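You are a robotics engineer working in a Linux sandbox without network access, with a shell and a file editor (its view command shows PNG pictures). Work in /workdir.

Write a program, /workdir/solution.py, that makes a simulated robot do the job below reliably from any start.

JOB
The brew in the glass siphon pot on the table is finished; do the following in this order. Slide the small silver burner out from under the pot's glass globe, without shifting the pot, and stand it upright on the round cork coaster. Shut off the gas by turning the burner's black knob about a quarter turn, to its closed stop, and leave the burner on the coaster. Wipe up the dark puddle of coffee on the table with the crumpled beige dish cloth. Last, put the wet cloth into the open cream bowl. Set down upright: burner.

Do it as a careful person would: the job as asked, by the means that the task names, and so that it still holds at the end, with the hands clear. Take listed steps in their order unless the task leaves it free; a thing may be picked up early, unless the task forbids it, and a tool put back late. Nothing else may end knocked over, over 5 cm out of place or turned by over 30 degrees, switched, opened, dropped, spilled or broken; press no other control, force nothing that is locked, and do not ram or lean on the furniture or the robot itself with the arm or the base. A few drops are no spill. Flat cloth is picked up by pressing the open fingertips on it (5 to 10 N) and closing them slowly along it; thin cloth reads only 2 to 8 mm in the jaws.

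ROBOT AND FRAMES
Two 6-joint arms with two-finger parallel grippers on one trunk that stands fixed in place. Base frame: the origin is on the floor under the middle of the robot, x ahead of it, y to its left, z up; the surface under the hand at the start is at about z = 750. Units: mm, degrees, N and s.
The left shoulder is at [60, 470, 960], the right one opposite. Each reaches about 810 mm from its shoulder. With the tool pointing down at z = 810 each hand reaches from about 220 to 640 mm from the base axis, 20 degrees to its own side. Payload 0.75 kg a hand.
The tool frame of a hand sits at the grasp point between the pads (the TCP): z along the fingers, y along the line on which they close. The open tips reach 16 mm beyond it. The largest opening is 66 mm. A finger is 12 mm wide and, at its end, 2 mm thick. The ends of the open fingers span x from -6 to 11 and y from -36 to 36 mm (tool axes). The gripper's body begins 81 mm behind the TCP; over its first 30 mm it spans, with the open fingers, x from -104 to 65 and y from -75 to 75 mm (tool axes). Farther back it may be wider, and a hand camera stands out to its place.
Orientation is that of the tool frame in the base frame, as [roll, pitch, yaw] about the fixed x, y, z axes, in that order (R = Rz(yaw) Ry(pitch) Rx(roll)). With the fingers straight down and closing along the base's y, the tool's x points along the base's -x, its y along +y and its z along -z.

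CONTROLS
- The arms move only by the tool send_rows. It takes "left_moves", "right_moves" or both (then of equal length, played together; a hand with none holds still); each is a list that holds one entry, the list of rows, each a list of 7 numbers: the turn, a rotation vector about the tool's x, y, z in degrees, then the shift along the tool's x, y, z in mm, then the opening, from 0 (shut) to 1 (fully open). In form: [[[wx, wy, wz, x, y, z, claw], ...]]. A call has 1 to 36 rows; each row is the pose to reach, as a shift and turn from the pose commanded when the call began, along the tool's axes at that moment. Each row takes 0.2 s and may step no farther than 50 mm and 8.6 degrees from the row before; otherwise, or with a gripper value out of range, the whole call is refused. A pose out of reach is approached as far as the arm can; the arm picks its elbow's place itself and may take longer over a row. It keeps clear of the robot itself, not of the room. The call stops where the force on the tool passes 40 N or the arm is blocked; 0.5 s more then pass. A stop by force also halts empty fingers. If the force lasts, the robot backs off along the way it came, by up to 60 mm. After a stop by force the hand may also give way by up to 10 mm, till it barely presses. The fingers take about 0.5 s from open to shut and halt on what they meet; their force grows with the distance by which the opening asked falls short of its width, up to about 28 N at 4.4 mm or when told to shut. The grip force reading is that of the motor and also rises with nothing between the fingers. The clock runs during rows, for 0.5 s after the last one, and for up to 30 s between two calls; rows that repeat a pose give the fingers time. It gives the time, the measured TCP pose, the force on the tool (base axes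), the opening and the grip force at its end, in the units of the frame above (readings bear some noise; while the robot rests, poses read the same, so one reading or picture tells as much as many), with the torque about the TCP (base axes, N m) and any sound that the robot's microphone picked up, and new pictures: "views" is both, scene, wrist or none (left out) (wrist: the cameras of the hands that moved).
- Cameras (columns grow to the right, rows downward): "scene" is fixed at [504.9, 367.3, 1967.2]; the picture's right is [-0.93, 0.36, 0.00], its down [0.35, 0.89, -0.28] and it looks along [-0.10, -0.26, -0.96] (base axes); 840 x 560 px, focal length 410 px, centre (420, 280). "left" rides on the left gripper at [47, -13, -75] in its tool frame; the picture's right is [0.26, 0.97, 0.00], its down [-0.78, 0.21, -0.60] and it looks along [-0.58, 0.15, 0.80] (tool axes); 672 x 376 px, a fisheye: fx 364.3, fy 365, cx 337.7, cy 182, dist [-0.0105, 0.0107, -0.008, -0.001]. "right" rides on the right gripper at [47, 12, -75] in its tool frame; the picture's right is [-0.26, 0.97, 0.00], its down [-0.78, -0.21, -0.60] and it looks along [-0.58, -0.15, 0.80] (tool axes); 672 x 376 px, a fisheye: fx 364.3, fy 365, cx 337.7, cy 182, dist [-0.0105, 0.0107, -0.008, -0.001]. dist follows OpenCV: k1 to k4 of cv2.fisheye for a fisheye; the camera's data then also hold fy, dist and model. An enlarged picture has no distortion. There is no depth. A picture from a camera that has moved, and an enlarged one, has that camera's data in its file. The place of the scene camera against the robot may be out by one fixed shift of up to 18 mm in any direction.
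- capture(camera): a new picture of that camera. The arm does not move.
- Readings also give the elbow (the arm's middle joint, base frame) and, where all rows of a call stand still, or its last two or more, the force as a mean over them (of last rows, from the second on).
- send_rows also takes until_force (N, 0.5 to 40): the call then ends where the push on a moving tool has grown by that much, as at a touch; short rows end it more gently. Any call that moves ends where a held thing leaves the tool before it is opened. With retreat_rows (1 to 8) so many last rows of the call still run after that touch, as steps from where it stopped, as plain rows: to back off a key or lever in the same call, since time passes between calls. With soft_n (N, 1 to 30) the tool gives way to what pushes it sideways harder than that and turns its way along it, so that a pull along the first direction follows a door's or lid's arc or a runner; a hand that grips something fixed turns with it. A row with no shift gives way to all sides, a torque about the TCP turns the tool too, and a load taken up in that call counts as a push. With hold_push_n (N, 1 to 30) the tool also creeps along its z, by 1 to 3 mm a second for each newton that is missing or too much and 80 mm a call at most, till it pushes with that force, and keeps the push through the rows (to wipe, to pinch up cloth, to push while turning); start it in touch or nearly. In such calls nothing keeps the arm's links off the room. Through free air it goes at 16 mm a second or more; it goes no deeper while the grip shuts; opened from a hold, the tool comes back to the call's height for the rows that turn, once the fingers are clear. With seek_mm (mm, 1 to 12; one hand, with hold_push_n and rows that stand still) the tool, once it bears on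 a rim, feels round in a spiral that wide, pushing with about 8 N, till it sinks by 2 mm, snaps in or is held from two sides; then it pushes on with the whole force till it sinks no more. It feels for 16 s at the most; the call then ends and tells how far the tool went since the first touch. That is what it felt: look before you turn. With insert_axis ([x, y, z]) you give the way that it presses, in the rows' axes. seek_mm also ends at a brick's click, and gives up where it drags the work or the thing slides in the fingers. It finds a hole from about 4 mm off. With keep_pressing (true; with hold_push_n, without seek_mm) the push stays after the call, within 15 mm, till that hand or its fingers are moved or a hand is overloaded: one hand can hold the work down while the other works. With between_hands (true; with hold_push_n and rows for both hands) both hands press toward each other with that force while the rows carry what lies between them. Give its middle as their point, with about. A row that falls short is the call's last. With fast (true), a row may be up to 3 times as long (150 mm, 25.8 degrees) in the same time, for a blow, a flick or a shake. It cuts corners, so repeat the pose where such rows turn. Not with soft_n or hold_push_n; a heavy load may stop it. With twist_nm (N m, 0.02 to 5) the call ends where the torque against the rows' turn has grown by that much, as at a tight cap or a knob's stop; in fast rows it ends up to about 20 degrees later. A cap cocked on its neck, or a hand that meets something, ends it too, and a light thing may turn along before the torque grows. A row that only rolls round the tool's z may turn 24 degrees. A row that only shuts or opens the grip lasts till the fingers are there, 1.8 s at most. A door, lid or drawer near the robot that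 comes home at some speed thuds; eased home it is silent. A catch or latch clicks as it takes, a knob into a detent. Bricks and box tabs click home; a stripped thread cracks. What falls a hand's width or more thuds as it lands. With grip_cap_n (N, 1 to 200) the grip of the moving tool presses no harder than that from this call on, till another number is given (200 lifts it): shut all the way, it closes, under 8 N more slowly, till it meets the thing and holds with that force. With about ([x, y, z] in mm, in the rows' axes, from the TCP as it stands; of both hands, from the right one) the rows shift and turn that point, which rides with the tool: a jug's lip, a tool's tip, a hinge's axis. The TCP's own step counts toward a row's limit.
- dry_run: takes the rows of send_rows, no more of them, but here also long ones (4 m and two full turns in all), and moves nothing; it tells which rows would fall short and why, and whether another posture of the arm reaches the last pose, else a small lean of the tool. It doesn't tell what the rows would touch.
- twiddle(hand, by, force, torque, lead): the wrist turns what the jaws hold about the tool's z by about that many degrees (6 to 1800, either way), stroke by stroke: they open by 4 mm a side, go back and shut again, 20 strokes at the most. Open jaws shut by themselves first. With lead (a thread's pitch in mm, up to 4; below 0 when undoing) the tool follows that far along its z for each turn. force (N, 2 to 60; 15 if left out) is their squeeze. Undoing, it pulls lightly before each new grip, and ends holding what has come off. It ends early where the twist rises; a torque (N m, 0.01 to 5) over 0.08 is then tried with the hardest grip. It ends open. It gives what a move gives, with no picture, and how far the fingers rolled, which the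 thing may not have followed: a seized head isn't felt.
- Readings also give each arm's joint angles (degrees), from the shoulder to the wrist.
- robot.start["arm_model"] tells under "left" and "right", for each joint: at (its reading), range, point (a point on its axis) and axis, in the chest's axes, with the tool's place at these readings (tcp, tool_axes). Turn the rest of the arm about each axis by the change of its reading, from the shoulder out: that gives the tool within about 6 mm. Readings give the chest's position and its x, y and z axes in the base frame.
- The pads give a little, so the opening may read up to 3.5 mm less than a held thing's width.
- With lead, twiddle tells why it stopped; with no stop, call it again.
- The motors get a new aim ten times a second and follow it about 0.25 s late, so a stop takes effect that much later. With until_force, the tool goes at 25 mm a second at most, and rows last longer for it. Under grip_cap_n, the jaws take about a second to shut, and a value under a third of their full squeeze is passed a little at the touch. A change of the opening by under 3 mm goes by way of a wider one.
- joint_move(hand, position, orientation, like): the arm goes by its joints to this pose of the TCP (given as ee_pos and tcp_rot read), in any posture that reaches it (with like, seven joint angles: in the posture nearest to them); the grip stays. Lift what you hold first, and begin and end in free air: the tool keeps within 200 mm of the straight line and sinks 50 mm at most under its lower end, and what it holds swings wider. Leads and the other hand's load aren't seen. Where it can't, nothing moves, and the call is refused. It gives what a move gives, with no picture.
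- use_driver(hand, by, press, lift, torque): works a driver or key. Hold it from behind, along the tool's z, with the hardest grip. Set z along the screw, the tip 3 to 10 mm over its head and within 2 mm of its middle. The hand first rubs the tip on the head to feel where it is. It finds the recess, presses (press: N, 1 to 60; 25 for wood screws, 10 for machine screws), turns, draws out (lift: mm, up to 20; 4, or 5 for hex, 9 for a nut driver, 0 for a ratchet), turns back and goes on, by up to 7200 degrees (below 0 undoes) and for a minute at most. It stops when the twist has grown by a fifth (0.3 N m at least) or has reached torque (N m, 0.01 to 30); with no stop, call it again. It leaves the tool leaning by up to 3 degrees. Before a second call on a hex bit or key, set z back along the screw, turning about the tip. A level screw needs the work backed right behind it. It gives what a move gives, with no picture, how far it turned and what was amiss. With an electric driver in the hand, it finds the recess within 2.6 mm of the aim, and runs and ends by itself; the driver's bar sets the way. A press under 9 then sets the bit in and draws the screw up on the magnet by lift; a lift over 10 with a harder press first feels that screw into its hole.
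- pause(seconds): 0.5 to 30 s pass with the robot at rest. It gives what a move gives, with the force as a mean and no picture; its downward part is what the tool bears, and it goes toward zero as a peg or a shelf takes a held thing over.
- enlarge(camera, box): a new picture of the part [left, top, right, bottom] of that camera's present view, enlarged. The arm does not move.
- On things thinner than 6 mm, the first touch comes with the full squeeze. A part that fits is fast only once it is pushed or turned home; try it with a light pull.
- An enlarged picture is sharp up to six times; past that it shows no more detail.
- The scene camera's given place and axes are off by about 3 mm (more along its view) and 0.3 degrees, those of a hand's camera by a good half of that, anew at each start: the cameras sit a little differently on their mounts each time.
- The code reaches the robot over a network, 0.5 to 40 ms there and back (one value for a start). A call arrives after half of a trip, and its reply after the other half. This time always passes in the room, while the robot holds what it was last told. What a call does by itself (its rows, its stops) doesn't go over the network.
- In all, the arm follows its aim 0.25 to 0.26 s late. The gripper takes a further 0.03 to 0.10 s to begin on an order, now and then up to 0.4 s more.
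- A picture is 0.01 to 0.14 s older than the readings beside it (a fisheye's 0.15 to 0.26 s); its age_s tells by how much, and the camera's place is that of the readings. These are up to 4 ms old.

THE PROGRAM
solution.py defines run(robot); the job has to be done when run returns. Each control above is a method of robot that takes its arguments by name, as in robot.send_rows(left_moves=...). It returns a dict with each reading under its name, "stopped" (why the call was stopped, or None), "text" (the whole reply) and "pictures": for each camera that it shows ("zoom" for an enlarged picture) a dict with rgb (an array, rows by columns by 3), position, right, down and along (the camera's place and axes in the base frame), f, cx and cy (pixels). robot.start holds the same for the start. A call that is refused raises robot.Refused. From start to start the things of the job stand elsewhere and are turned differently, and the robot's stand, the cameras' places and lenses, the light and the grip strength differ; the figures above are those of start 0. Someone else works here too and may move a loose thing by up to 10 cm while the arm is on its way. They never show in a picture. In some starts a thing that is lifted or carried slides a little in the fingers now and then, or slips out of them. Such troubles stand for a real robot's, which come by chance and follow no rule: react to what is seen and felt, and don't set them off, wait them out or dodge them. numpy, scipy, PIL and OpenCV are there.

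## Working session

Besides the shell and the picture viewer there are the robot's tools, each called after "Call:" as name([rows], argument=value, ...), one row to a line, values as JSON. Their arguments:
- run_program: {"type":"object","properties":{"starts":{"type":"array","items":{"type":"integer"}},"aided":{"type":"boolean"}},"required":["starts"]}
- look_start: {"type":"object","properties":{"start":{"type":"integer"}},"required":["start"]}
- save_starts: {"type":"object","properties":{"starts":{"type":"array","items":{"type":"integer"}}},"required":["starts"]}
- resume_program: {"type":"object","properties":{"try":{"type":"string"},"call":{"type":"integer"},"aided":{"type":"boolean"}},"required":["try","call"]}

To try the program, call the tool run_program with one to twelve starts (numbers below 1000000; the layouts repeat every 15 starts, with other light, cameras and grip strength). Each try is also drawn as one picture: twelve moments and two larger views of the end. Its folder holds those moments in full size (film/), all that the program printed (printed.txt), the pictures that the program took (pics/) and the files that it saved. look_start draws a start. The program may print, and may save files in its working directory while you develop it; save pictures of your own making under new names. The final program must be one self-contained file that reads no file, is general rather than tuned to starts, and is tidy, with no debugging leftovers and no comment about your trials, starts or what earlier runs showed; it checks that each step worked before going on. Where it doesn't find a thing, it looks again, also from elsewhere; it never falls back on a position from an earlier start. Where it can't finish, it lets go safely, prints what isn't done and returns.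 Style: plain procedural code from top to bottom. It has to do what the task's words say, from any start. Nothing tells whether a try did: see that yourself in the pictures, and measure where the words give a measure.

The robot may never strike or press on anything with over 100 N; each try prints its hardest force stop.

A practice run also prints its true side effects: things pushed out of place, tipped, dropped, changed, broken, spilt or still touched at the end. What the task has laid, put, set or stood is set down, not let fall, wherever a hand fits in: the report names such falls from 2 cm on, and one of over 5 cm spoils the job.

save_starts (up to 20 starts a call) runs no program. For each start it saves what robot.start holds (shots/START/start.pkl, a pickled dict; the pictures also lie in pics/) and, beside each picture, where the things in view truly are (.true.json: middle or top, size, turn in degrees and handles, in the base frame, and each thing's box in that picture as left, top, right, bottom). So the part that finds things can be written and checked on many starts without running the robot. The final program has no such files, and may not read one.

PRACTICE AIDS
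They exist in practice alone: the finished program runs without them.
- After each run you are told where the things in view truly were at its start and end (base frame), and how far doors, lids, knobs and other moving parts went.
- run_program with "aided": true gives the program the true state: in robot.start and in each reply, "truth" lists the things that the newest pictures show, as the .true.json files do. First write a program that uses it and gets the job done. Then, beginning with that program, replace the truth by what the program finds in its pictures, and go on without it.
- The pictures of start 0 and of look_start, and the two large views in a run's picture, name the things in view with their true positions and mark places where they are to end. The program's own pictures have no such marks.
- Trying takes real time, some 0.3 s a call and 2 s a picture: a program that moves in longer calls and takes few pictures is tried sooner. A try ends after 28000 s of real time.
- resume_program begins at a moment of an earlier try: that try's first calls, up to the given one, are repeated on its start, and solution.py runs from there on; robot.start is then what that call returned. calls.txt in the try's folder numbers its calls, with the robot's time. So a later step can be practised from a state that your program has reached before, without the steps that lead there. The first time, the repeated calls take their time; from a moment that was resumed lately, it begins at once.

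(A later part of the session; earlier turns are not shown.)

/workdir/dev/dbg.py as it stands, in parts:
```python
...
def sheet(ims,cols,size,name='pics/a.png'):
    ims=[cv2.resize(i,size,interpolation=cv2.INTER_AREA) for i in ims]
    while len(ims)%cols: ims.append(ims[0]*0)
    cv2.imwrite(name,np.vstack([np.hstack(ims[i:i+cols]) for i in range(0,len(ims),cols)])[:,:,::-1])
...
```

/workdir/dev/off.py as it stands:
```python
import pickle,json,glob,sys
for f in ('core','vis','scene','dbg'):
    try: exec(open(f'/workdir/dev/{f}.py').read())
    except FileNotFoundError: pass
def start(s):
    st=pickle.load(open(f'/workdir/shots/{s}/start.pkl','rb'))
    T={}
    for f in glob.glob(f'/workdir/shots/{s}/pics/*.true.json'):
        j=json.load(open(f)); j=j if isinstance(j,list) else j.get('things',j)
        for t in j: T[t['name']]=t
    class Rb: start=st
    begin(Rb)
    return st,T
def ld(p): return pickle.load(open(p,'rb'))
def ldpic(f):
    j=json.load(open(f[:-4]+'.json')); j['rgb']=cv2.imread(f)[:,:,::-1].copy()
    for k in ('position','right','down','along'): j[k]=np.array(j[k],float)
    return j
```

View /workdir/pics/a.png

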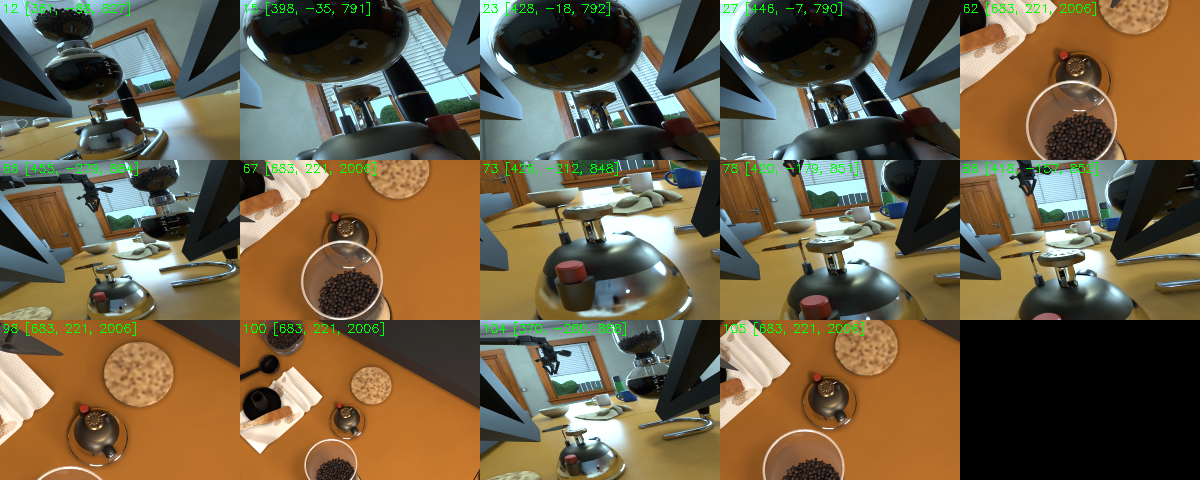

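Call:
run_program(starts=[60000,61516,63032,64548,66064,67580,69096,70612,72128,73644,75160,76676])

```text
start 60000: the program ran to its end; ended at 278 s after 180 calls; force stops 0; side effects: none; picture: runs/045_start60000/film.png
truly, at the start (base frame, mm): butane burner middle [530.0, 30.0, 792.0], turned -180.0 degrees; coaster middle [347.0, -11.0, 753.0], turned -107.0 degrees; gas knob middle [530.0, 67.0, 789.0], turned to 90.0 degrees (shut 0.0, open 120.0); beige dish cloth middle [496.0, 389.0, 761.0], its own corners [[521.0, 366.0, 753.0], [459.0, 255.0, 754.0], [369.0, 473.0, 754.0], [605.0, 488.0, 755.0]], 68% lying open; cream waste bowl middle [405.0, 573.0, 784.0], turned 5.0 degrees; glass brewing chamber middle [530.0, 30.0, 979.0], turned 180.0 degrees; igniter button middle [530.0, -3.0, 795.0], slid to -0.0 (shut 0.0, open 4.0); glass siphon pot middle [554.0, 30.0, 850.0], turned 180.0 degrees; paper towel middle [421.0, -233.0, 753.0], its own corners [[538.0, -204.0, 752.0], [342.0, -155.0, 760.0], [311.0, -265.0, 751.0], [514.0, -315.0, 751.0]], 93% lying open; bamboo stirring paddle middle [477.0, -246.0, 772.0], turned 142.0 degrees; black chamber stand middle [438.0, -264.0, 786.0], turned -180.0 degrees; black coffee scoop middle [370.0, -330.0, 756.0], turned 142.0 degrees; smoked plastic grounds cup middle [259.0, -321.0, 778.0], turned 172.0 degrees
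truly, at the end (base frame, mm): butane burner middle [349.0, -6.0, 798.0], turned -171.0 degrees; coaster middle [349.0, -7.0, 753.0], turned -106.0 degrees; gas knob middle [343.0, 31.0, 795.0], turned to -0.0 degrees (shut 0.0, open 120.0); beige dish cloth middle [496.0, 389.0, 761.0], its own corners [[521.0, 366.0, 753.0], [459.0, 255.0, 754.0], [369.0, 473.0, 754.0], [605.0, 488.0, 755.0]], 68% lying open; cream waste bowl middle [405.0, 573.0, 784.0], turned 5.0 degrees; black chamber stand middle [438.0, -264.0, 786.0], turned -180.0 degrees; black coffee scoop middle [370.0, -330.0, 756.0], turned 142.0 degrees; bamboo stirring paddle middle [477.0, -246.0, 772.0], turned 142.0 degrees; paper towel middle [421.0, -233.0, 753.0], its own corners [[538.0, -204.0, 752.0], [342.0, -155.0, 760.0], [311.0, -265.0, 751.0], [514.0, -315.0, 751.0]], 93% lying open; smoked plastic grounds cup middle [259.0, -321.0, 778.0], turned 172.0 degrees; glass brewing chamber middle [530.0, 30.0, 979.0], turned 180.0 degrees; mug middle [550.0, 750.0, 797.0], turned -160.0 degrees; glass siphon pot middle [554.0, 30.0, 850.0], turned 180.0 degrees; mug middle [700.0, 730.0, 797.0], turned 150.0 degrees; igniter button middle [354.0, -39.0, 801.0], slid to -0.0 (shut 0.0, open 4.0)
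truly, parts that move: gas knob turns from 0 (shut) to 120 (open) degrees: 90 at the start, -0 to 90 on the way, -0 at the end; igniter button slides from 0 (shut) to 4 (open) mm: -0 at the start, -0 to -0 on the way, -0 at the end
Stopping: the cloth cannot be picked up. Not done: puddle wiped up; cloth into the bowl; burner left on the coaster.

start 61516: the program ran to its end; ended at 331 s after 187 calls; force stops 0; side effects: none; picture: runs/045_start61516/film.png
truly, at the start (base frame, mm): butane burner middle [580.0, -20.0, 792.0], turned -180.0 degrees; coaster middle [419.0, -97.0, 753.0], turned -51.0 degrees; gas knob middle [580.0, 17.0, 789.0], turned to 90.0 degrees (shut 0.0, open 120.0); beige dish cloth middle [546.0, 339.0, 761.0], its own corners [[571.0, 316.0, 753.0], [509.0, 205.0, 754.0], [419.0, 423.0, 754.0], [655.0, 438.0, 755.0]], 68% lying open; cream waste bowl middle [287.0, 493.0, 784.0], turned -166.0 degrees; glass brewing chamber middle [580.0, -20.0, 979.0], turned 180.0 degrees; glass siphon pot middle [604.0, -20.0, 850.0], turned 180.0 degrees; igniter button middle [580.0, -53.0, 795.0], slid to -0.0 (shut 0.0, open 4.0); smoked plastic grounds cup middle [309.0, -371.0, 778.0], turned 172.0 degrees; paper towel middle [471.0, -283.0, 753.0], its own corners [[588.0, -254.0, 752.0], [392.0, -205.0, 760.0], [361.0, -315.0, 751.0], [564.0, -365.0, 751.0]], 93% lying open; black coffee scoop middle [420.0, -380.0, 756.0], turned 142.0 degrees; black chamber stand middle [488.0, -314.0, 786.0], turned -180.0 degrees; bamboo stirring paddle middle [527.0, -296.0, 772.0], turned 142.0 degrees
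truly, at the end (base frame, mm): butane burner middle [414.0, -92.0, 798.0], turned -149.0 degrees; coaster middle [415.0, -96.0, 753.0], turned -52.0 degrees; gas knob middle [395.0, -60.0, 795.0], turned to -0.0 degrees (shut 0.0, open 120.0); beige dish cloth middle [296.0, 487.0, 790.0], its own corners [[304.0, 475.0, 760.0], [264.0, 502.0, 760.0], [238.0, 457.0, 795.0], [315.0, 511.0, 763.0]], 17% lying open; cream waste bowl middle [287.0, 493.0, 784.0], turned -166.0 degrees; black coffee scoop middle [420.0, -380.0, 756.0], turned 142.0 degrees; black chamber stand middle [488.0, -314.0, 786.0], turned -180.0 degrees; bamboo stirring paddle middle [527.0, -296.0, 772.0], turned 142.0 degrees; smoked plastic grounds cup middle [309.0, -371.0, 778.0], turned 172.0 degrees; paper towel middle [471.0, -283.0, 753.0], its own corners [[588.0, -254.0, 752.0], [392.0, -205.0, 760.0], [361.0, -315.0, 751.0], [564.0, -365.0, 751.0]], 93% lying open; igniter button middle [431.0, -120.0, 801.0], slid to -0.0 (shut 0.0, open 4.0); glass brewing chamber middle [580.0, -20.0, 979.0], turned 180.0 degrees
truly, parts that move: gas knob turns from 0 (shut) to 120 (open) degrees: 90 at the start, -0 to 90 on the way, -0 at the end; igniter button slides from 0 (shut) to 4 (open) mm: -0 at the start, -0 to -0 on the way, -0 at the end
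The job is done.

start 63032: the program ran to its end; ended at 336 s after 194 calls; force stops 0; side effects: none; picture: runs/045_start63032/film.png
truly, at the start (base frame, mm): butane burner middle [530.0, 30.0, 792.0], turned 180.0 degrees; coaster middle [389.0, 6.0, 753.0], turned -73.0 degrees; gas knob middle [530.0, 67.0, 789.0], turned to 90.0 degrees (shut 0.0, open 120.0); beige dish cloth middle [496.0, 388.0, 761.0], its own corners [[522.0, 366.0, 753.0], [460.0, 255.0, 754.0], [369.0, 473.0, 754.0], [605.0, 487.0, 755.0]], 68% lying open; cream waste bowl middle [302.0, 542.0, 784.0], turned 4.0 degrees; glass brewing chamber middle [530.0, 30.0, 979.0], turned 180.0 degrees; paper towel middle [421.0, -234.0, 753.0], its own corners [[538.0, -204.0, 752.0], [342.0, -155.0, 760.0], [310.0, -265.0, 751.0], [514.0, -315.0, 751.0]], 93% lying open; bamboo stirring paddle middle [477.0, -246.0, 772.0], turned 142.0 degrees; black chamber stand middle [438.0, -264.0, 786.0], turned 180.0 degrees; glass siphon pot middle [554.0, 30.0, 850.0], turned 180.0 degrees; black coffee scoop middle [370.0, -330.0, 756.0], turned 142.0 degrees; smoked plastic grounds cup middle [259.0, -321.0, 778.0], turned 172.0 degrees
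truly, at the end (base frame, mm): butane burner middle [389.0, 10.0, 798.0], turned -149.0 degrees; coaster middle [390.0, 9.0, 753.0], turned -73.0 degrees; gas knob middle [370.0, 42.0, 795.0], turned to -0.0 degrees (shut 0.0, open 120.0); beige dish cloth middle [306.0, 539.0, 791.0], its own corners [[304.0, 526.0, 761.0], [272.0, 515.0, 769.0], [277.0, 563.0, 765.0], [290.0, 566.0, 763.0]], 18% lying open; cream waste bowl middle [302.0, 542.0, 784.0], turned 4.0 degrees; black chamber stand middle [438.0, -264.0, 786.0], turned 180.0 degrees; black coffee scoop middle [370.0, -330.0, 756.0], turned 142.0 degrees; bamboo stirring paddle middle [477.0, -246.0, 772.0], turned 142.0 degrees; paper towel middle [421.0, -234.0, 753.0], its own corners [[538.0, -204.0, 752.0], [342.0, -155.0, 760.0], [310.0, -265.0, 751.0], [514.0, -315.0, 751.0]], 93% lying open; smoked plastic grounds cup middle [259.0, -321.0, 778.0], turned 172.0 degrees; igniter button middle [406.0, -18.0, 801.0], slid to -0.0 (shut 0.0, open 4.0); glass brewing chamber middle [530.0, 30.0, 979.0], turned 180.0 degrees
truly, parts that move: gas knob turns from 0 (shut) to 120 (open) degrees: 90 at the start, -0 to 90 on the way, -0 at the end; igniter button slides from 0 (shut) to 4 (open) mm: -0 at the start, -0 to -0 on the way, -0 at the end
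The job is done.

start 64548: the program ran to its end; ended at 395 s after 233 calls; force stops 0; side effects: none; picture: runs/045_start64548/film.png
truly, at the start (base frame, mm): butane burner middle [530.0, 30.0, 792.0], turned 180.0 degrees; coaster middle [262.0, -79.0, 753.0], turned 7.0 degrees; beige dish cloth middle [496.0, 388.0, 761.0], its own corners [[522.0, 366.0, 753.0], [460.0, 255.0, 754.0], [369.0, 473.0, 754.0], [605.0, 487.0, 755.0]], 68% lying open; cream waste bowl middle [330.0, 669.0, 784.0], turned 87.0 degrees; glass brewing chamber middle [530.0, 30.0, 979.0], turned 180.0 degrees; igniter button middle [530.0, -3.0, 795.0], slid to -0.0 (shut 0.0, open 4.0); glass siphon pot middle [554.0, 30.0, 850.0], turned 180.0 degrees; paper towel middle [421.0, -234.0, 753.0], its own corners [[538.0, -204.0, 752.0], [342.0, -155.0, 760.0], [310.0, -265.0, 751.0], [514.0, -315.0, 751.0]], 93% lying open; bamboo stirring paddle middle [477.0, -246.0, 772.0], turned 142.0 degrees; black chamber stand middle [438.0, -264.0, 786.0], turned 180.0 degrees; black coffee scoop middle [370.0, -330.0, 756.0], turned 142.0 degrees; smoked plastic grounds cup middle [259.0, -321.0, 778.0], turned 172.0 degrees
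truly, at the end (base frame, mm): butane burner middle [261.0, -70.0, 798.0], turned 154.0 degrees; coaster middle [260.0, -76.0, 753.0], turned 7.0 degrees; gas knob middle [277.0, -36.0, 795.0], turned to -0.0 degrees (shut 0.0, open 120.0); beige dish cloth middle [340.0, 663.0, 790.0], its own corners [[341.0, 639.0, 761.0], [307.0, 661.0, 761.0], [329.0, 640.0, 761.0], [355.0, 682.0, 760.0]], 17% lying open; cream waste bowl middle [331.0, 666.0, 784.0], turned 88.0 degrees; black chamber stand middle [438.0, -264.0, 786.0], turned 180.0 degrees; black coffee scoop middle [370.0, -330.0, 756.0], turned 142.0 degrees; bamboo stirring paddle middle [477.0, -246.0, 772.0], turned 142.0 degrees; paper towel middle [421.0, -234.0, 753.0], its own corners [[538.0, -204.0, 752.0], [342.0, -155.0, 760.0], [310.0, -265.0, 751.0], [514.0, -315.0, 751.0]], 93% lying open; smoked plastic grounds cup middle [259.0, -321.0, 778.0], turned 172.0 degrees; igniter button middle [247.0, -100.0, 801.0], slid to -0.0 (shut 0.0, open 4.0); glass brewing chamber middle [530.0, 30.0, 979.0], turned 180.0 degrees
truly, parts that move: igniter button slides from 0 (shut) to 4 (open) mm: -0 at the start, -0 to -0 on the way, -0 at the end; gas knob turns from 0 (shut) to 120 (open) degrees: 90 at the start, -0 to 90 on the way, -0 at the end
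The job is done.

start 66064: the program ran to its end; ended at 406 s after 230 calls; force stops 0; side effects: none; picture: runs/045_start66064/film.png
truly, at the start (base frame, mm): butane burner middle [530.0, 80.0, 792.0], turned 180.0 degrees; coaster middle [312.0, 4.0, 753.0], turned -139.0 degrees; beige dish cloth middle [496.0, 438.0, 761.0], its own corners [[522.0, 416.0, 753.0], [460.0, 305.0, 754.0], [369.0, 523.0, 754.0], [605.0, 537.0, 755.0]], 68% lying open; cream waste bowl middle [358.0, 684.0, 784.0], turned 120.0 degrees; glass brewing chamber middle [530.0, 80.0, 979.0], turned 180.0 degrees; paper towel middle [421.0, -184.0, 753.0], its own corners [[538.0, -154.0, 752.0], [342.0, -105.0, 760.0], [311.0, -215.0, 751.0], [514.0, -265.0, 751.0]], 93% lying open; bamboo stirring paddle middle [477.0, -196.0, 772.0], turned 142.0 degrees; black chamber stand middle [438.0, -214.0, 786.0], turned 180.0 degrees; black coffee scoop middle [370.0, -280.0, 756.0], turned 142.0 degrees; smoked plastic grounds cup middle [259.0, -271.0, 778.0], turned 172.0 degrees; glass siphon pot middle [554.0, 80.0, 850.0], turned 180.0 degrees
truly, at the end (base frame, mm): butane burner middle [312.0, -5.0, 798.0], turned -177.0 degrees; coaster middle [312.0, -4.0, 753.0], turned -139.0 degrees; gas knob middle [310.0, 33.0, 795.0], turned to -0.0 degrees (shut 0.0, open 120.0); beige dish cloth middle [359.0, 682.0, 791.0], its own corners [[378.0, 694.0, 760.0], [349.0, 649.0, 765.0], [323.0, 691.0, 765.0], [378.0, 708.0, 761.0]], 16% lying open; cream waste bowl middle [358.0, 684.0, 784.0], turned 120.0 degrees; black coffee scoop middle [370.0, -280.0, 756.0], turned 142.0 degrees; black chamber stand middle [438.0, -214.0, 786.0], turned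 180.0 degrees; bamboo stirring paddle middle [477.0, -196.0, 772.0], turned 142.0 degrees; smoked plastic grounds cup middle [259.0, -271.0, 778.0], turned 172.0 degrees; paper towel middle [421.0, -184.0, 753.0], its own corners [[538.0, -154.0, 752.0], [342.0, -105.0, 760.0], [311.0, -215.0, 751.0], [514.0, -265.0, 751.0]], 93% lying open; igniter button middle [313.0, -38.0, 801.0], slid to -0.0 (shut 0.0, open 4.0); glass brewing chamber middle [530.0, 80.0, 979.0], turned 180.0 degrees
truly, parts that move: gas knob turns from 0 (shut) to 120 (open) degrees: 90 at the start, -0 to 90 on the way, -0 at the end; igniter button slides from 0 (shut) to 4 (open) mm: -0 at the start, -0 to -0 on the way, -0 at the end
The job is done.

start 67580: the program ran to its end; ended at 382 s after 218 calls; force stops 0; side effects: none; picture: runs/045_start67580/film.png
truly, at the start (base frame, mm): butane burner middle [580.0, 80.0, 792.0], turned 180.0 degrees; coaster middle [289.0, 31.0, 753.0], turned 161.0 degrees; gas knob middle [580.0, 117.0, 789.0], turned to 90.0 degrees (shut 0.0, open 120.0); beige dish cloth middle [546.0, 438.0, 761.0], its own corners [[572.0, 416.0, 753.0], [510.0, 305.0, 754.0], [419.0, 523.0, 754.0], [655.0, 537.0, 755.0]], 68% lying open; cream waste bowl middle [340.0, 602.0, 784.0], turned 67.0 degrees; glass brewing chamber middle [580.0, 80.0, 979.0], turned 180.0 degrees; paper towel middle [471.0, -184.0, 753.0], its own corners [[588.0, -154.0, 752.0], [392.0, -105.0, 760.0], [361.0, -215.0, 751.0], [564.0, -265.0, 751.0]], 93% lying open; black chamber stand middle [488.0, -214.0, 786.0], turned 180.0 degrees; bamboo stirring paddle middle [527.0, -196.0, 772.0], turned 142.0 degrees; igniter button middle [580.0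, 47.0, 795.0], slid to -0.0 (shut 0.0, open 4.0); smoked plastic grounds cup middle [309.0, -271.0, 778.0], turned 172.0 degrees; glass siphon pot middle [604.0, 80.0, 850.0], turned 180.0 degrees; black coffee scoop middle [420.0, -280.0, 756.0], turned 142.0 degrees
truly, at the end (base frame, mm): butane burner middle [290.0, 33.0, 798.0], turned 166.0 degrees; coaster middle [291.0, 32.0, 753.0], turned 160.0 degrees; gas knob middle [299.0, 69.0, 795.0], turned to -0.0 degrees (shut 0.0, open 120.0); beige dish cloth middle [346.0, 607.0, 790.0], its own corners [[350.0, 595.0, 760.0], [337.0, 591.0, 761.0], [310.0, 614.0, 771.0], [370.0, 614.0, 762.0]], 20% lying open; cream waste bowl middle [340.0, 602.0, 784.0], turned 67.0 degrees; black coffee scoop middle [420.0, -280.0, 756.0], turned 142.0 degrees; black chamber stand middle [488.0, -214.0, 786.0], turned 180.0 degrees; smoked plastic grounds cup middle [309.0, -271.0, 778.0], turned 172.0 degrees; bamboo stirring paddle middle [527.0, -196.0, 772.0], turned 142.0 degrees; igniter button middle [282.0, 1.0, 801.0], slid to -0.0 (shut 0.0, open 4.0); paper towel middle [471.0, -184.0, 753.0], its own corners [[588.0, -154.0, 752.0], [392.0, -105.0, 760.0], [361.0, -215.0, 751.0], [564.0, -265.0, 751.0]], 93% lying open
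truly, parts that move: gas knob turns from 0 (shut) to 120 (open) degrees: 90 at the start, -0 to 90 on the way, -0 at the end; igniter button slides from 0 (shut) to 4 (open) mm: -0 at the start, -0 to -0 on the way, -0 at the end
The job is done.

start 69096: the program ran to its end; ended at 417 s after 238 calls; force stops 0; side effects: none; picture: runs/045_start69096/film.png
truly, at the start (base frame, mm): butane burner middle [580.0, -20.0, 792.0], turned 180.0 degrees; coaster middle [262.0, -116.0, 753.0], turned -44.0 degrees; gas knob middle [580.0, 17.0, 789.0], turned to 90.0 degrees (shut 0.0, open 120.0); beige dish cloth middle [546.0, 338.0, 761.0], its own corners [[571.0, 316.0, 753.0], [510.0, 205.0, 754.0], [419.0, 423.0, 754.0], [655.0, 437.0, 755.0]], 68% lying open; cream waste bowl middle [264.0, 542.0, 784.0], turned 2.0 degrees; glass brewing chamber middle [580.0, -20.0, 979.0], turned 180.0 degrees; glass siphon pot middle [604.0, -20.0, 850.0], turned 180.0 degrees; smoked plastic grounds cup middle [309.0, -371.0, 778.0], turned 172.0 degrees; paper towel middle [471.0, -284.0, 753.0], its own corners [[588.0, -254.0, 752.0], [392.0, -205.0, 760.0], [360.0, -315.0, 751.0], [564.0, -365.0, 751.0]], 93% lying open; black coffee scoop middle [420.0, -380.0, 756.0], turned 142.0 degrees; black chamber stand middle [488.0, -314.0, 786.0], turned 180.0 degrees; bamboo stirring paddle middle [527.0, -296.0, 772.0], turned 142.0 degrees
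truly, at the end (base frame, mm): butane burner middle [256.0, -130.0, 798.0], turned 154.0 degrees; coaster middle [255.0, -127.0, 753.0], turned -43.0 degrees; gas knob middle [272.0, -96.0, 795.0], turned to -0.0 degrees (shut 0.0, open 120.0); beige dish cloth middle [268.0, 539.0, 793.0], its own corners [[279.0, 522.0, 761.0], [277.0, 517.0, 768.0], [242.0, 564.0, 761.0], [280.0, 524.0, 765.0]], 17% lying open; cream waste bowl middle [264.0, 542.0, 784.0], turned 2.0 degrees; black coffee scoop middle [420.0, -380.0, 756.0], turned 142.0 degrees; black chamber stand middle [488.0, -314.0, 786.0], turned 180.0 degrees; bamboo stirring paddle middle [527.0, -296.0, 772.0], turned 142.0 degrees; smoked plastic grounds cup middle [309.0, -371.0, 778.0], turned 172.0 degrees; paper towel middle [471.0, -284.0, 753.0], its own corners [[588.0, -254.0, 752.0], [392.0, -205.0, 760.0], [360.0, -315.0, 751.0], [564.0, -365.0, 751.0]], 93% lying open; igniter button middle [242.0, -160.0, 801.0], slid to -0.0 (shut 0.0, open 4.0); glass brewing chamber middle [580.0, -20.0, 979.0], turned 180.0 degrees
truly, parts that move: gas knob turns from 0 (shut) to 120 (open) degrees: 90 at the start, -0 to 90 on the way, -0 at the end; igniter button slides from 0 (shut) to 4 (open) mm: -0 at the start, -0 to -0 on the way, -0 at the end
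The job is done.

start 70612: the program ran to its end; ended at 347 s after 202 calls; force stops 0; side effects: none; picture: runs/045_start70612/film.png
truly, at the start (base frame, mm): butane burner middle [580.0, 30.0, 792.0], turned 180.0 degrees; coaster middle [438.0, -20.0, 753.0], turned 125.0 degrees; gas knob middle [580.0, 67.0, 789.0], turned to 90.0 degrees (shut 0.0, open 120.0); beige dish cloth middle [546.0, 388.0, 761.0], its own corners [[572.0, 366.0, 753.0], [510.0, 255.0, 754.0], [419.0, 473.0, 754.0], [655.0, 487.0, 755.0]], 68% lying open; cream waste bowl middle [259.0, 548.0, 784.0], turned 75.0 degrees; glass brewing chamber middle [580.0, 30.0, 979.0], turned 180.0 degrees; smoked plastic grounds cup middle [309.0, -321.0, 778.0], turned 172.0 degrees; paper towel middle [471.0, -234.0, 753.0], its own corners [[588.0, -204.0, 752.0], [392.0, -155.0, 760.0], [360.0, -265.0, 751.0], [564.0, -315.0, 751.0]], 93% lying open; black coffee scoop middle [420.0, -330.0, 756.0], turned 142.0 degrees; black chamber stand middle [488.0, -264.0, 786.0], turned 180.0 degrees; bamboo stirring paddle middle [527.0, -246.0, 772.0], turned 142.0 degrees; glass siphon pot middle [604.0, 30.0, 850.0], turned 180.0 degrees; igniter button middle [580.0, -3.0, 795.0], slid to -0.0 (shut 0.0, open 4.0)
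truly, at the end (base frame, mm): butane burner middle [438.0, -13.0, 798.0], turned -142.0 degrees; coaster middle [440.0, -15.0, 753.0], turned 124.0 degrees; gas knob middle [415.0, 17.0, 795.0], turned to 0.0 degrees (shut 0.0, open 120.0); beige dish cloth middle [260.0, 549.0, 791.0], its own corners [[265.0, 522.0, 761.0], [251.0, 523.0, 760.0], [230.0, 565.0, 764.0], [276.0, 611.0, 835.0]], 18% lying open; cream waste bowl middle [259.0, 548.0, 784.0], turned 75.0 degrees; black coffee scoop middle [420.0, -330.0, 756.0], turned 142.0 degrees; black chamber stand middle [488.0, -264.0, 786.0], turned 180.0 degrees; smoked plastic grounds cup middle [309.0, -321.0, 778.0], turned 172.0 degrees; bamboo stirring paddle middle [527.0, -246.0, 772.0], turned 142.0 degrees; paper towel middle [471.0, -234.0, 753.0], its own corners [[588.0, -204.0, 752.0], [392.0, -155.0, 760.0], [360.0, -265.0, 751.0], [564.0, -315.0, 751.0]], 93% lying open; igniter button middle [458.0, -39.0, 801.0], slid to -0.0 (shut 0.0, open 4.0)
truly, parts that move: gas knob turns from 0 (shut) to 120 (open) degrees: 90 at the start, 0 to 90 on the way, 0 at the end; igniter button slides from 0 (shut) to 4 (open) mm: -0 at the start, -0 to -0 on the way, -0 at the end
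The job is done.

start 72128: the program ran to its end; ended at 385 s after 223 calls; force stops 0; side effects: none; picture: runs/045_start72128/film.png
truly, at the start (base frame, mm): butane burner middle [530.0, -20.0, 792.0], turned -180.0 degrees; coaster middle [235.0, -126.0, 753.0], turned -138.0 degrees; gas knob middle [530.0, 17.0, 789.0], turned to 90.0 degrees (shut 0.0, open 120.0); beige dish cloth middle [496.0, 339.0, 761.0], its own corners [[521.0, 316.0, 753.0], [459.0, 205.0, 754.0], [369.0, 423.0, 754.0], [605.0, 438.0, 755.0]], 68% lying open; cream waste bowl middle [398.0, 510.0, 784.0], turned -48.0 degrees; glass brewing chamber middle [530.0, -20.0, 979.0], turned 180.0 degrees; glass siphon pot middle [554.0, -20.0, 850.0], turned 180.0 degrees; igniter button middle [530.0, -53.0, 795.0], slid to -0.0 (shut 0.0, open 4.0); paper towel middle [421.0, -283.0, 753.0], its own corners [[538.0, -254.0, 752.0], [342.0, -205.0, 760.0], [311.0, -315.0, 751.0], [514.0, -365.0, 751.0]], 93% lying open; smoked plastic grounds cup middle [259.0, -371.0, 778.0], turned 172.0 degrees; black chamber stand middle [438.0, -314.0, 786.0], turned -180.0 degrees; bamboo stirring paddle middle [477.0, -296.0, 772.0], turned 142.0 degrees; black coffee scoop middle [370.0, -380.0, 756.0], turned 142.0 degrees
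truly, at the end (base frame, mm): butane burner middle [241.0, -120.0, 798.0], turned 148.0 degrees; coaster middle [237.0, -119.0, 753.0], turned -138.0 degrees; gas knob middle [261.0, -88.0, 795.0], turned to -0.0 degrees (shut 0.0, open 120.0); beige dish cloth middle [401.0, 507.0, 793.0], its own corners [[423.0, 532.0, 763.0], [389.0, 479.0, 761.0], [413.0, 559.0, 778.0], [405.0, 538.0, 762.0]], 18% lying open; cream waste bowl middle [398.0, 510.0, 784.0], turned -48.0 degrees; black chamber stand middle [438.0, -314.0, 786.0], turned -180.0 degrees; bamboo stirring paddle middle [477.0, -296.0, 772.0], turned 142.0 degrees; black coffee scoop middle [370.0, -380.0, 756.0], turned 142.0 degrees; paper towel middle [421.0, -283.0, 753.0], its own corners [[538.0, -254.0, 752.0], [342.0, -205.0, 760.0], [311.0, -315.0, 751.0], [514.0, -365.0, 751.0]], 93% lying open; smoked plastic grounds cup middle [259.0, -371.0, 778.0], turned 172.0 degrees; glass brewing chamber middle [530.0, -20.0, 979.0], turned -180.0 degrees; igniter button middle [224.0, -148.0, 801.0], slid to -0.0 (shut 0.0, open 4.0); glass siphon pot middle [554.0, -20.0, 850.0], turned -180.0 degrees
truly, parts that move: gas knob turns from 0 (shut) to 120 (open) degrees: 90 at the start, -0 to 90 on the way, -0 at the end; igniter button slides from 0 (shut) to 4 (open) mm: -0 at the start, -0 to -0 on the way, -0 at the end
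The job is done.

start 73644: the program ran to its end; ended at 460 s after 268 calls; force stops 0; side effects: none; picture: runs/045_start73644/film.png
truly, at the start (base frame, mm): butane burner middle [530.0, 30.0, 792.0], turned 180.0 degrees; coaster middle [276.0, -69.0, 753.0], turned -69.0 degrees; gas knob middle [530.0, 67.0, 789.0], turned to 90.0 degrees (shut 0.0, open 120.0); beige dish cloth middle [496.0, 388.0, 761.0], its own corners [[522.0, 366.0, 753.0], [460.0, 255.0, 754.0], [369.0, 473.0, 754.0], [605.0, 487.0, 755.0]], 68% lying open; cream waste bowl middle [293.0, 630.0, 784.0], turned -152.0 degrees; glass brewing chamber middle [530.0, 30.0, 979.0], turned 180.0 degrees; glass siphon pot middle [554.0, 30.0, 850.0], turned 180.0 degrees; igniter button middle [530.0, -3.0, 795.0], slid to -0.0 (shut 0.0, open 4.0); paper towel middle [421.0, -234.0, 753.0], its own corners [[538.0, -204.0, 752.0], [342.0, -155.0, 760.0], [310.0, -265.0, 751.0], [514.0, -315.0, 751.0]], 93% lying open; bamboo stirring paddle middle [477.0, -246.0, 772.0], turned 142.0 degrees; black chamber stand middle [438.0, -264.0, 786.0], turned 180.0 degrees; black coffee scoop middle [370.0, -330.0, 756.0], turned 142.0 degrees; smoked plastic grounds cup middle [259.0, -321.0, 778.0], turned 172.0 degrees
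truly, at the end (base frame, mm): butane burner middle [271.0, -83.0, 798.0], turned 160.0 degrees; coaster middle [270.0, -83.0, 753.0], turned -70.0 degrees; gas knob middle [284.0, -48.0, 795.0], turned to 0.0 degrees (shut 0.0, open 120.0); beige dish cloth middle [289.0, 620.0, 789.0], its own corners [[258.0, 703.0, 825.0], [277.0, 651.0, 761.0], [295.0, 601.0, 761.0], [313.0, 646.0, 760.0]], 20% lying open; cream waste bowl middle [293.0, 630.0, 784.0], turned -152.0 degrees; black chamber stand middle [438.0, -264.0, 786.0], turned 180.0 degrees; black coffee scoop middle [370.0, -330.0, 756.0], turned 142.0 degrees; bamboo stirring paddle middle [477.0, -246.0, 772.0], turned 142.0 degrees; paper towel middle [421.0, -234.0, 753.0], its own corners [[538.0, -204.0, 752.0], [342.0, -155.0, 760.0], [310.0, -265.0, 751.0], [514.0, -315.0, 751.0]], 93% lying open; smoked plastic grounds cup middle [259.0, -321.0, 778.0], turned 172.0 degrees; igniter button middle [260.0, -113.0, 801.0], slid to -0.0 (shut 0.0, open 4.0); glass brewing chamber middle [530.0, 30.0, 979.0], turned 180.0 degrees
truly, parts that move: gas knob turns from 0 (shut) to 120 (open) degrees: 90 at the start, -0 to 90 on the way, 0 at the end; igniter button slides from 0 (shut) to 4 (open) mm: -0 at the start, -0 to -0 on the way, -0 at the end
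The job is done.

start 75160: the program ran to its end; ended at 372 s after 211 calls; force stops 0; side effects: none; picture: runs/045_start75160/film.png
truly, at the start (base frame, mm): butane burner middle [580.0, 30.0, 792.0], turned -180.0 degrees; coaster middle [421.0, -68.0, 753.0], turned 53.0 degrees; gas knob middle [580.0, 67.0, 789.0], turned to 90.0 degrees (shut 0.0, open 120.0); beige dish cloth middle [546.0, 389.0, 761.0], its own corners [[571.0, 366.0, 753.0], [509.0, 255.0, 754.0], [419.0, 473.0, 754.0], [655.0, 488.0, 755.0]], 68% lying open; cream waste bowl middle [286.0, 642.0, 784.0], turned 120.0 degrees; glass brewing chamber middle [580.0, 30.0, 979.0], turned 180.0 degrees; igniter button middle [580.0, -3.0, 795.0], slid to -0.0 (shut 0.0, open 4.0); glass siphon pot middle [604.0, 30.0, 850.0], turned 180.0 degrees; paper towel middle [471.0, -233.0, 753.0], its own corners [[588.0, -204.0, 752.0], [392.0, -155.0, 760.0], [361.0, -265.0, 751.0], [564.0, -315.0, 751.0]], 93% lying open; bamboo stirring paddle middle [527.0, -246.0, 772.0], turned 142.0 degrees; black chamber stand middle [488.0, -264.0, 786.0], turned -180.0 degrees; smoked plastic grounds cup middle [309.0, -321.0, 778.0], turned 172.0 degrees; black coffee scoop middle [420.0, -330.0, 756.0], turned 142.0 degrees
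truly, at the end (base frame, mm): butane burner middle [423.0, -62.0, 798.0], turned -147.0 degrees; coaster middle [421.0, -68.0, 753.0], turned 54.0 degrees; gas knob middle [403.0, -30.0, 795.0], turned to -0.0 degrees (shut 0.0, open 120.0); beige dish cloth middle [287.0, 652.0, 791.0], its own corners [[270.0, 644.0, 761.0], [248.0, 641.0, 766.0], [249.0, 611.0, 775.0], [292.0, 682.0, 769.0]], 16% lying open; cream waste bowl middle [286.0, 642.0, 784.0], turned 121.0 degrees; black coffee scoop middle [420.0, -330.0, 756.0], turned 142.0 degrees; black chamber stand middle [488.0, -264.0, 786.0], turned -180.0 degrees; smoked plastic grounds cup middle [309.0, -321.0, 778.0], turned 172.0 degrees; bamboo stirring paddle middle [527.0, -246.0, 772.0], turned 142.0 degrees; paper towel middle [471.0, -233.0, 753.0], its own corners [[588.0, -204.0, 752.0], [392.0, -155.0, 760.0], [361.0, -265.0, 751.0], [564.0, -315.0, 751.0]], 93% lying open; igniter button middle [441.0, -89.0, 801.0], slid to -0.0 (shut 0.0, open 4.0)
truly, parts that move: gas knob turns from 0 (shut) to 120 (open) degrees: 90 at the start, -0 to 90 on the way, -0 at the end; igniter button slides from 0 (shut) to 4 (open) mm: -0 at the start, -0 to -0 on the way, -0 at the end
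The job is done.

start 76676: the program ran to its end; ended at 389 s after 228 calls; force stops 0; side effects: none; picture: runs/045_start76676/film.png
truly, at the start (base frame, mm): butane burner middle [530.0, 30.0, 792.0], turned -180.0 degrees; coaster middle [221.0, -117.0, 753.0], turned -28.0 degrees; beige dish cloth middle [496.0, 389.0, 761.0], its own corners [[521.0, 366.0, 753.0], [459.0, 255.0, 754.0], [369.0, 473.0, 754.0], [605.0, 488.0, 755.0]], 68% lying open; cream waste bowl middle [272.0, 542.0, 784.0], turned 65.0 degrees; glass brewing chamber middle [530.0, 30.0, 979.0], turned 180.0 degrees; igniter button middle [530.0, -3.0, 795.0], slid to -0.0 (shut 0.0, open 4.0); glass siphon pot middle [554.0, 30.0, 850.0], turned 180.0 degrees; paper towel middle [421.0, -233.0, 753.0], its own corners [[538.0, -204.0, 752.0], [342.0, -155.0, 760.0], [311.0, -265.0, 751.0], [514.0, -315.0, 751.0]], 93% lying open; bamboo stirring paddle middle [477.0, -246.0, 772.0], turned 142.0 degrees; black chamber stand middle [438.0, -264.0, 786.0], turned -180.0 degrees; black coffee scoop middle [370.0, -330.0, 756.0], turned 142.0 degrees; smoked plastic grounds cup middle [259.0, -321.0, 778.0], turned 172.0 degrees
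truly, at the end (base frame, mm): butane burner middle [226.0, -121.0, 798.0], turned 141.0 degrees; coaster middle [218.0, -118.0, 753.0], turned -29.0 degrees; gas knob middle [250.0, -92.0, 795.0], turned to -0.0 degrees (shut 0.0, open 120.0); beige dish cloth middle [270.0, 540.0, 790.0], its own corners [[297.0, 540.0, 761.0], [251.0, 522.0, 761.0], [211.0, 593.0, 825.0], [301.0, 569.0, 768.0]], 18% lying open; cream waste bowl middle [272.0, 542.0, 784.0], turned 66.0 degrees; black chamber stand middle [438.0, -264.0, 786.0], turned -180.0 degrees; black coffee scoop middle [370.0, -330.0, 756.0], turned 142.0 degrees; bamboo stirring paddle middle [477.0, -246.0, 772.0], turned 142.0 degrees; paper towel middle [421.0, -233.0, 753.0], its own corners [[538.0, -204.0, 752.0], [342.0, -155.0, 760.0], [311.0, -265.0, 751.0], [514.0, -315.0, 751.0]], 93% lying open; smoked plastic grounds cup middle [259.0, -321.0, 778.0], turned 172.0 degrees; igniter button middle [205.0, -147.0, 801.0], slid to -0.0 (shut 0.0, open 4.0); glass brewing chamber middle [530.0, 30.0, 979.0], turned 180.0 degrees
truly, parts that move: igniter button slides from 0 (shut) to 4 (open) mm: -0 at the start, -0 to -0 on the way, -0 at the end; gas knob turns from 0 (shut) to 120 (open) degrees: 90 at the start, -0 to 90 on the way, -0 at the end
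The job is done.
```

```bash
cd /workdir; ls runs/045_start60000/pics/*.png | sed 's/.*\///' | tr '\n' ' '; echo; tail -62 runs/045_start60000/calls.txt | awk '{printf "%s:%s:%s ", $1,$2,substr($4,1,4)}'; cat > dev/c9.py <<'EOF'
exec(open('/workdir/dev/off.py').read())
fs=sorted(glob.glob('runs/045_start60000/pics/*.png')); L=[f for f in fs if f.endswith('_left.png')][1:]; S=[f for f in fs if f.endswith('_scene.png')]
ims=[ldpic(f)['rgb'] for f in L[:4]]+[ldpic(f)['rgb'][100:476,150:822] for f in (S[-5],S[-1])]
for f in L: print(f,ldpic(f)['position'])
sheet(ims,2,(672,376))
EOF
python3 dev/c9.py
```

```text
000_left.png 000_right.png 000_scene.png 001_zoom.png 002_zoom.png 006_scene.png 007_zoom.png 008_scene.png 009_zoom.png 012_zoom.png 015_zoom.png 019_zoom.png 023_zoom.png 035_scene.png 060_zoom.png 064_zoom.png 065_zoom.png 068_zoom.png 074_zoom.png 078_zoom.png 082_scene.png 086_zoom.png 098_zoom.png 104_zoom.png 107_zoom.png 108_zoom.png 122_zoom.png 130_zoom.png 139_zoom.png 140_zoom.png 153_zoom.png 155_zoom.png 163_zoom.png 164_zoom.png 169_zoom.png 170_scene.png 172_scene.png 174_left.png 177_left.png 181_scene.png 184_left.png 187_scene.png 190_left.png 193_scene.png 196_left.png 199_scene.png 202_left.png 
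119:185.5:dry_ 120:185.5:dry_ 121:185.5:dry_ 122:185.5:dry_ 123:185.6:dry_ 124:185.6:dry_ 125:185.6:dry_ 126:185.6:dry_ 127:185.6:dry_ 128:185.6:dry_ 129:187.7:send 130:187.7:enla 131:191.4:send 132:191.4:enla 133:196.8:send 134:199.1:send 135:201.4:send 136:203.1:send 137:204.4:send 138:206.4:send 139:206.4:enla 140:208.4:enla 141:210.4:send 142:212.5:send 143:215.8:join 144:215.8:enla 145:217.8:capt 146:219.0:send 147:219.0:capt 148:222.5:send 149:222.5:capt 150:225.5:send 151:227.2:send 152:227.2:capt 153:230.0:send 154:232.1:join 155:232.1:capt 156:236.8:send 157:238.5:send 158:238.5:capt 159:241.0:send 160:243.1:join 161:243.1:capt 162:247.9:send 163:249.6:send 164:249.6:capt 165:252.3:send 166:254.4:join 167:254.4:capt 168:259.1:send 169:260.8:send 170:260.8:capt 171:263.5:send 172:265.6:join 173:265.6:capt 174:270.3:send 175:272.1:send 176:272.1:capt 177:274.1:send 178:275.4:send 179:276.9:send 180:278.2:send runs/045_start60000/pics/174_left.png [196.1 358.1 936. ]
runs/045_start60000/pics/177_left.png [460.5 396.6 925.1]
runs/045_start60000/pics/184_left.png [460.3 397.5 926.8]
runs/045_start60000/pics/190_left.png [460.3 399.  925.7]
runs/045_start60000/pics/196_left.png [462.8 398.6 925. ]
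runs/045_start60000/pics/202_left.png [462.4 398.7 928.1]
```

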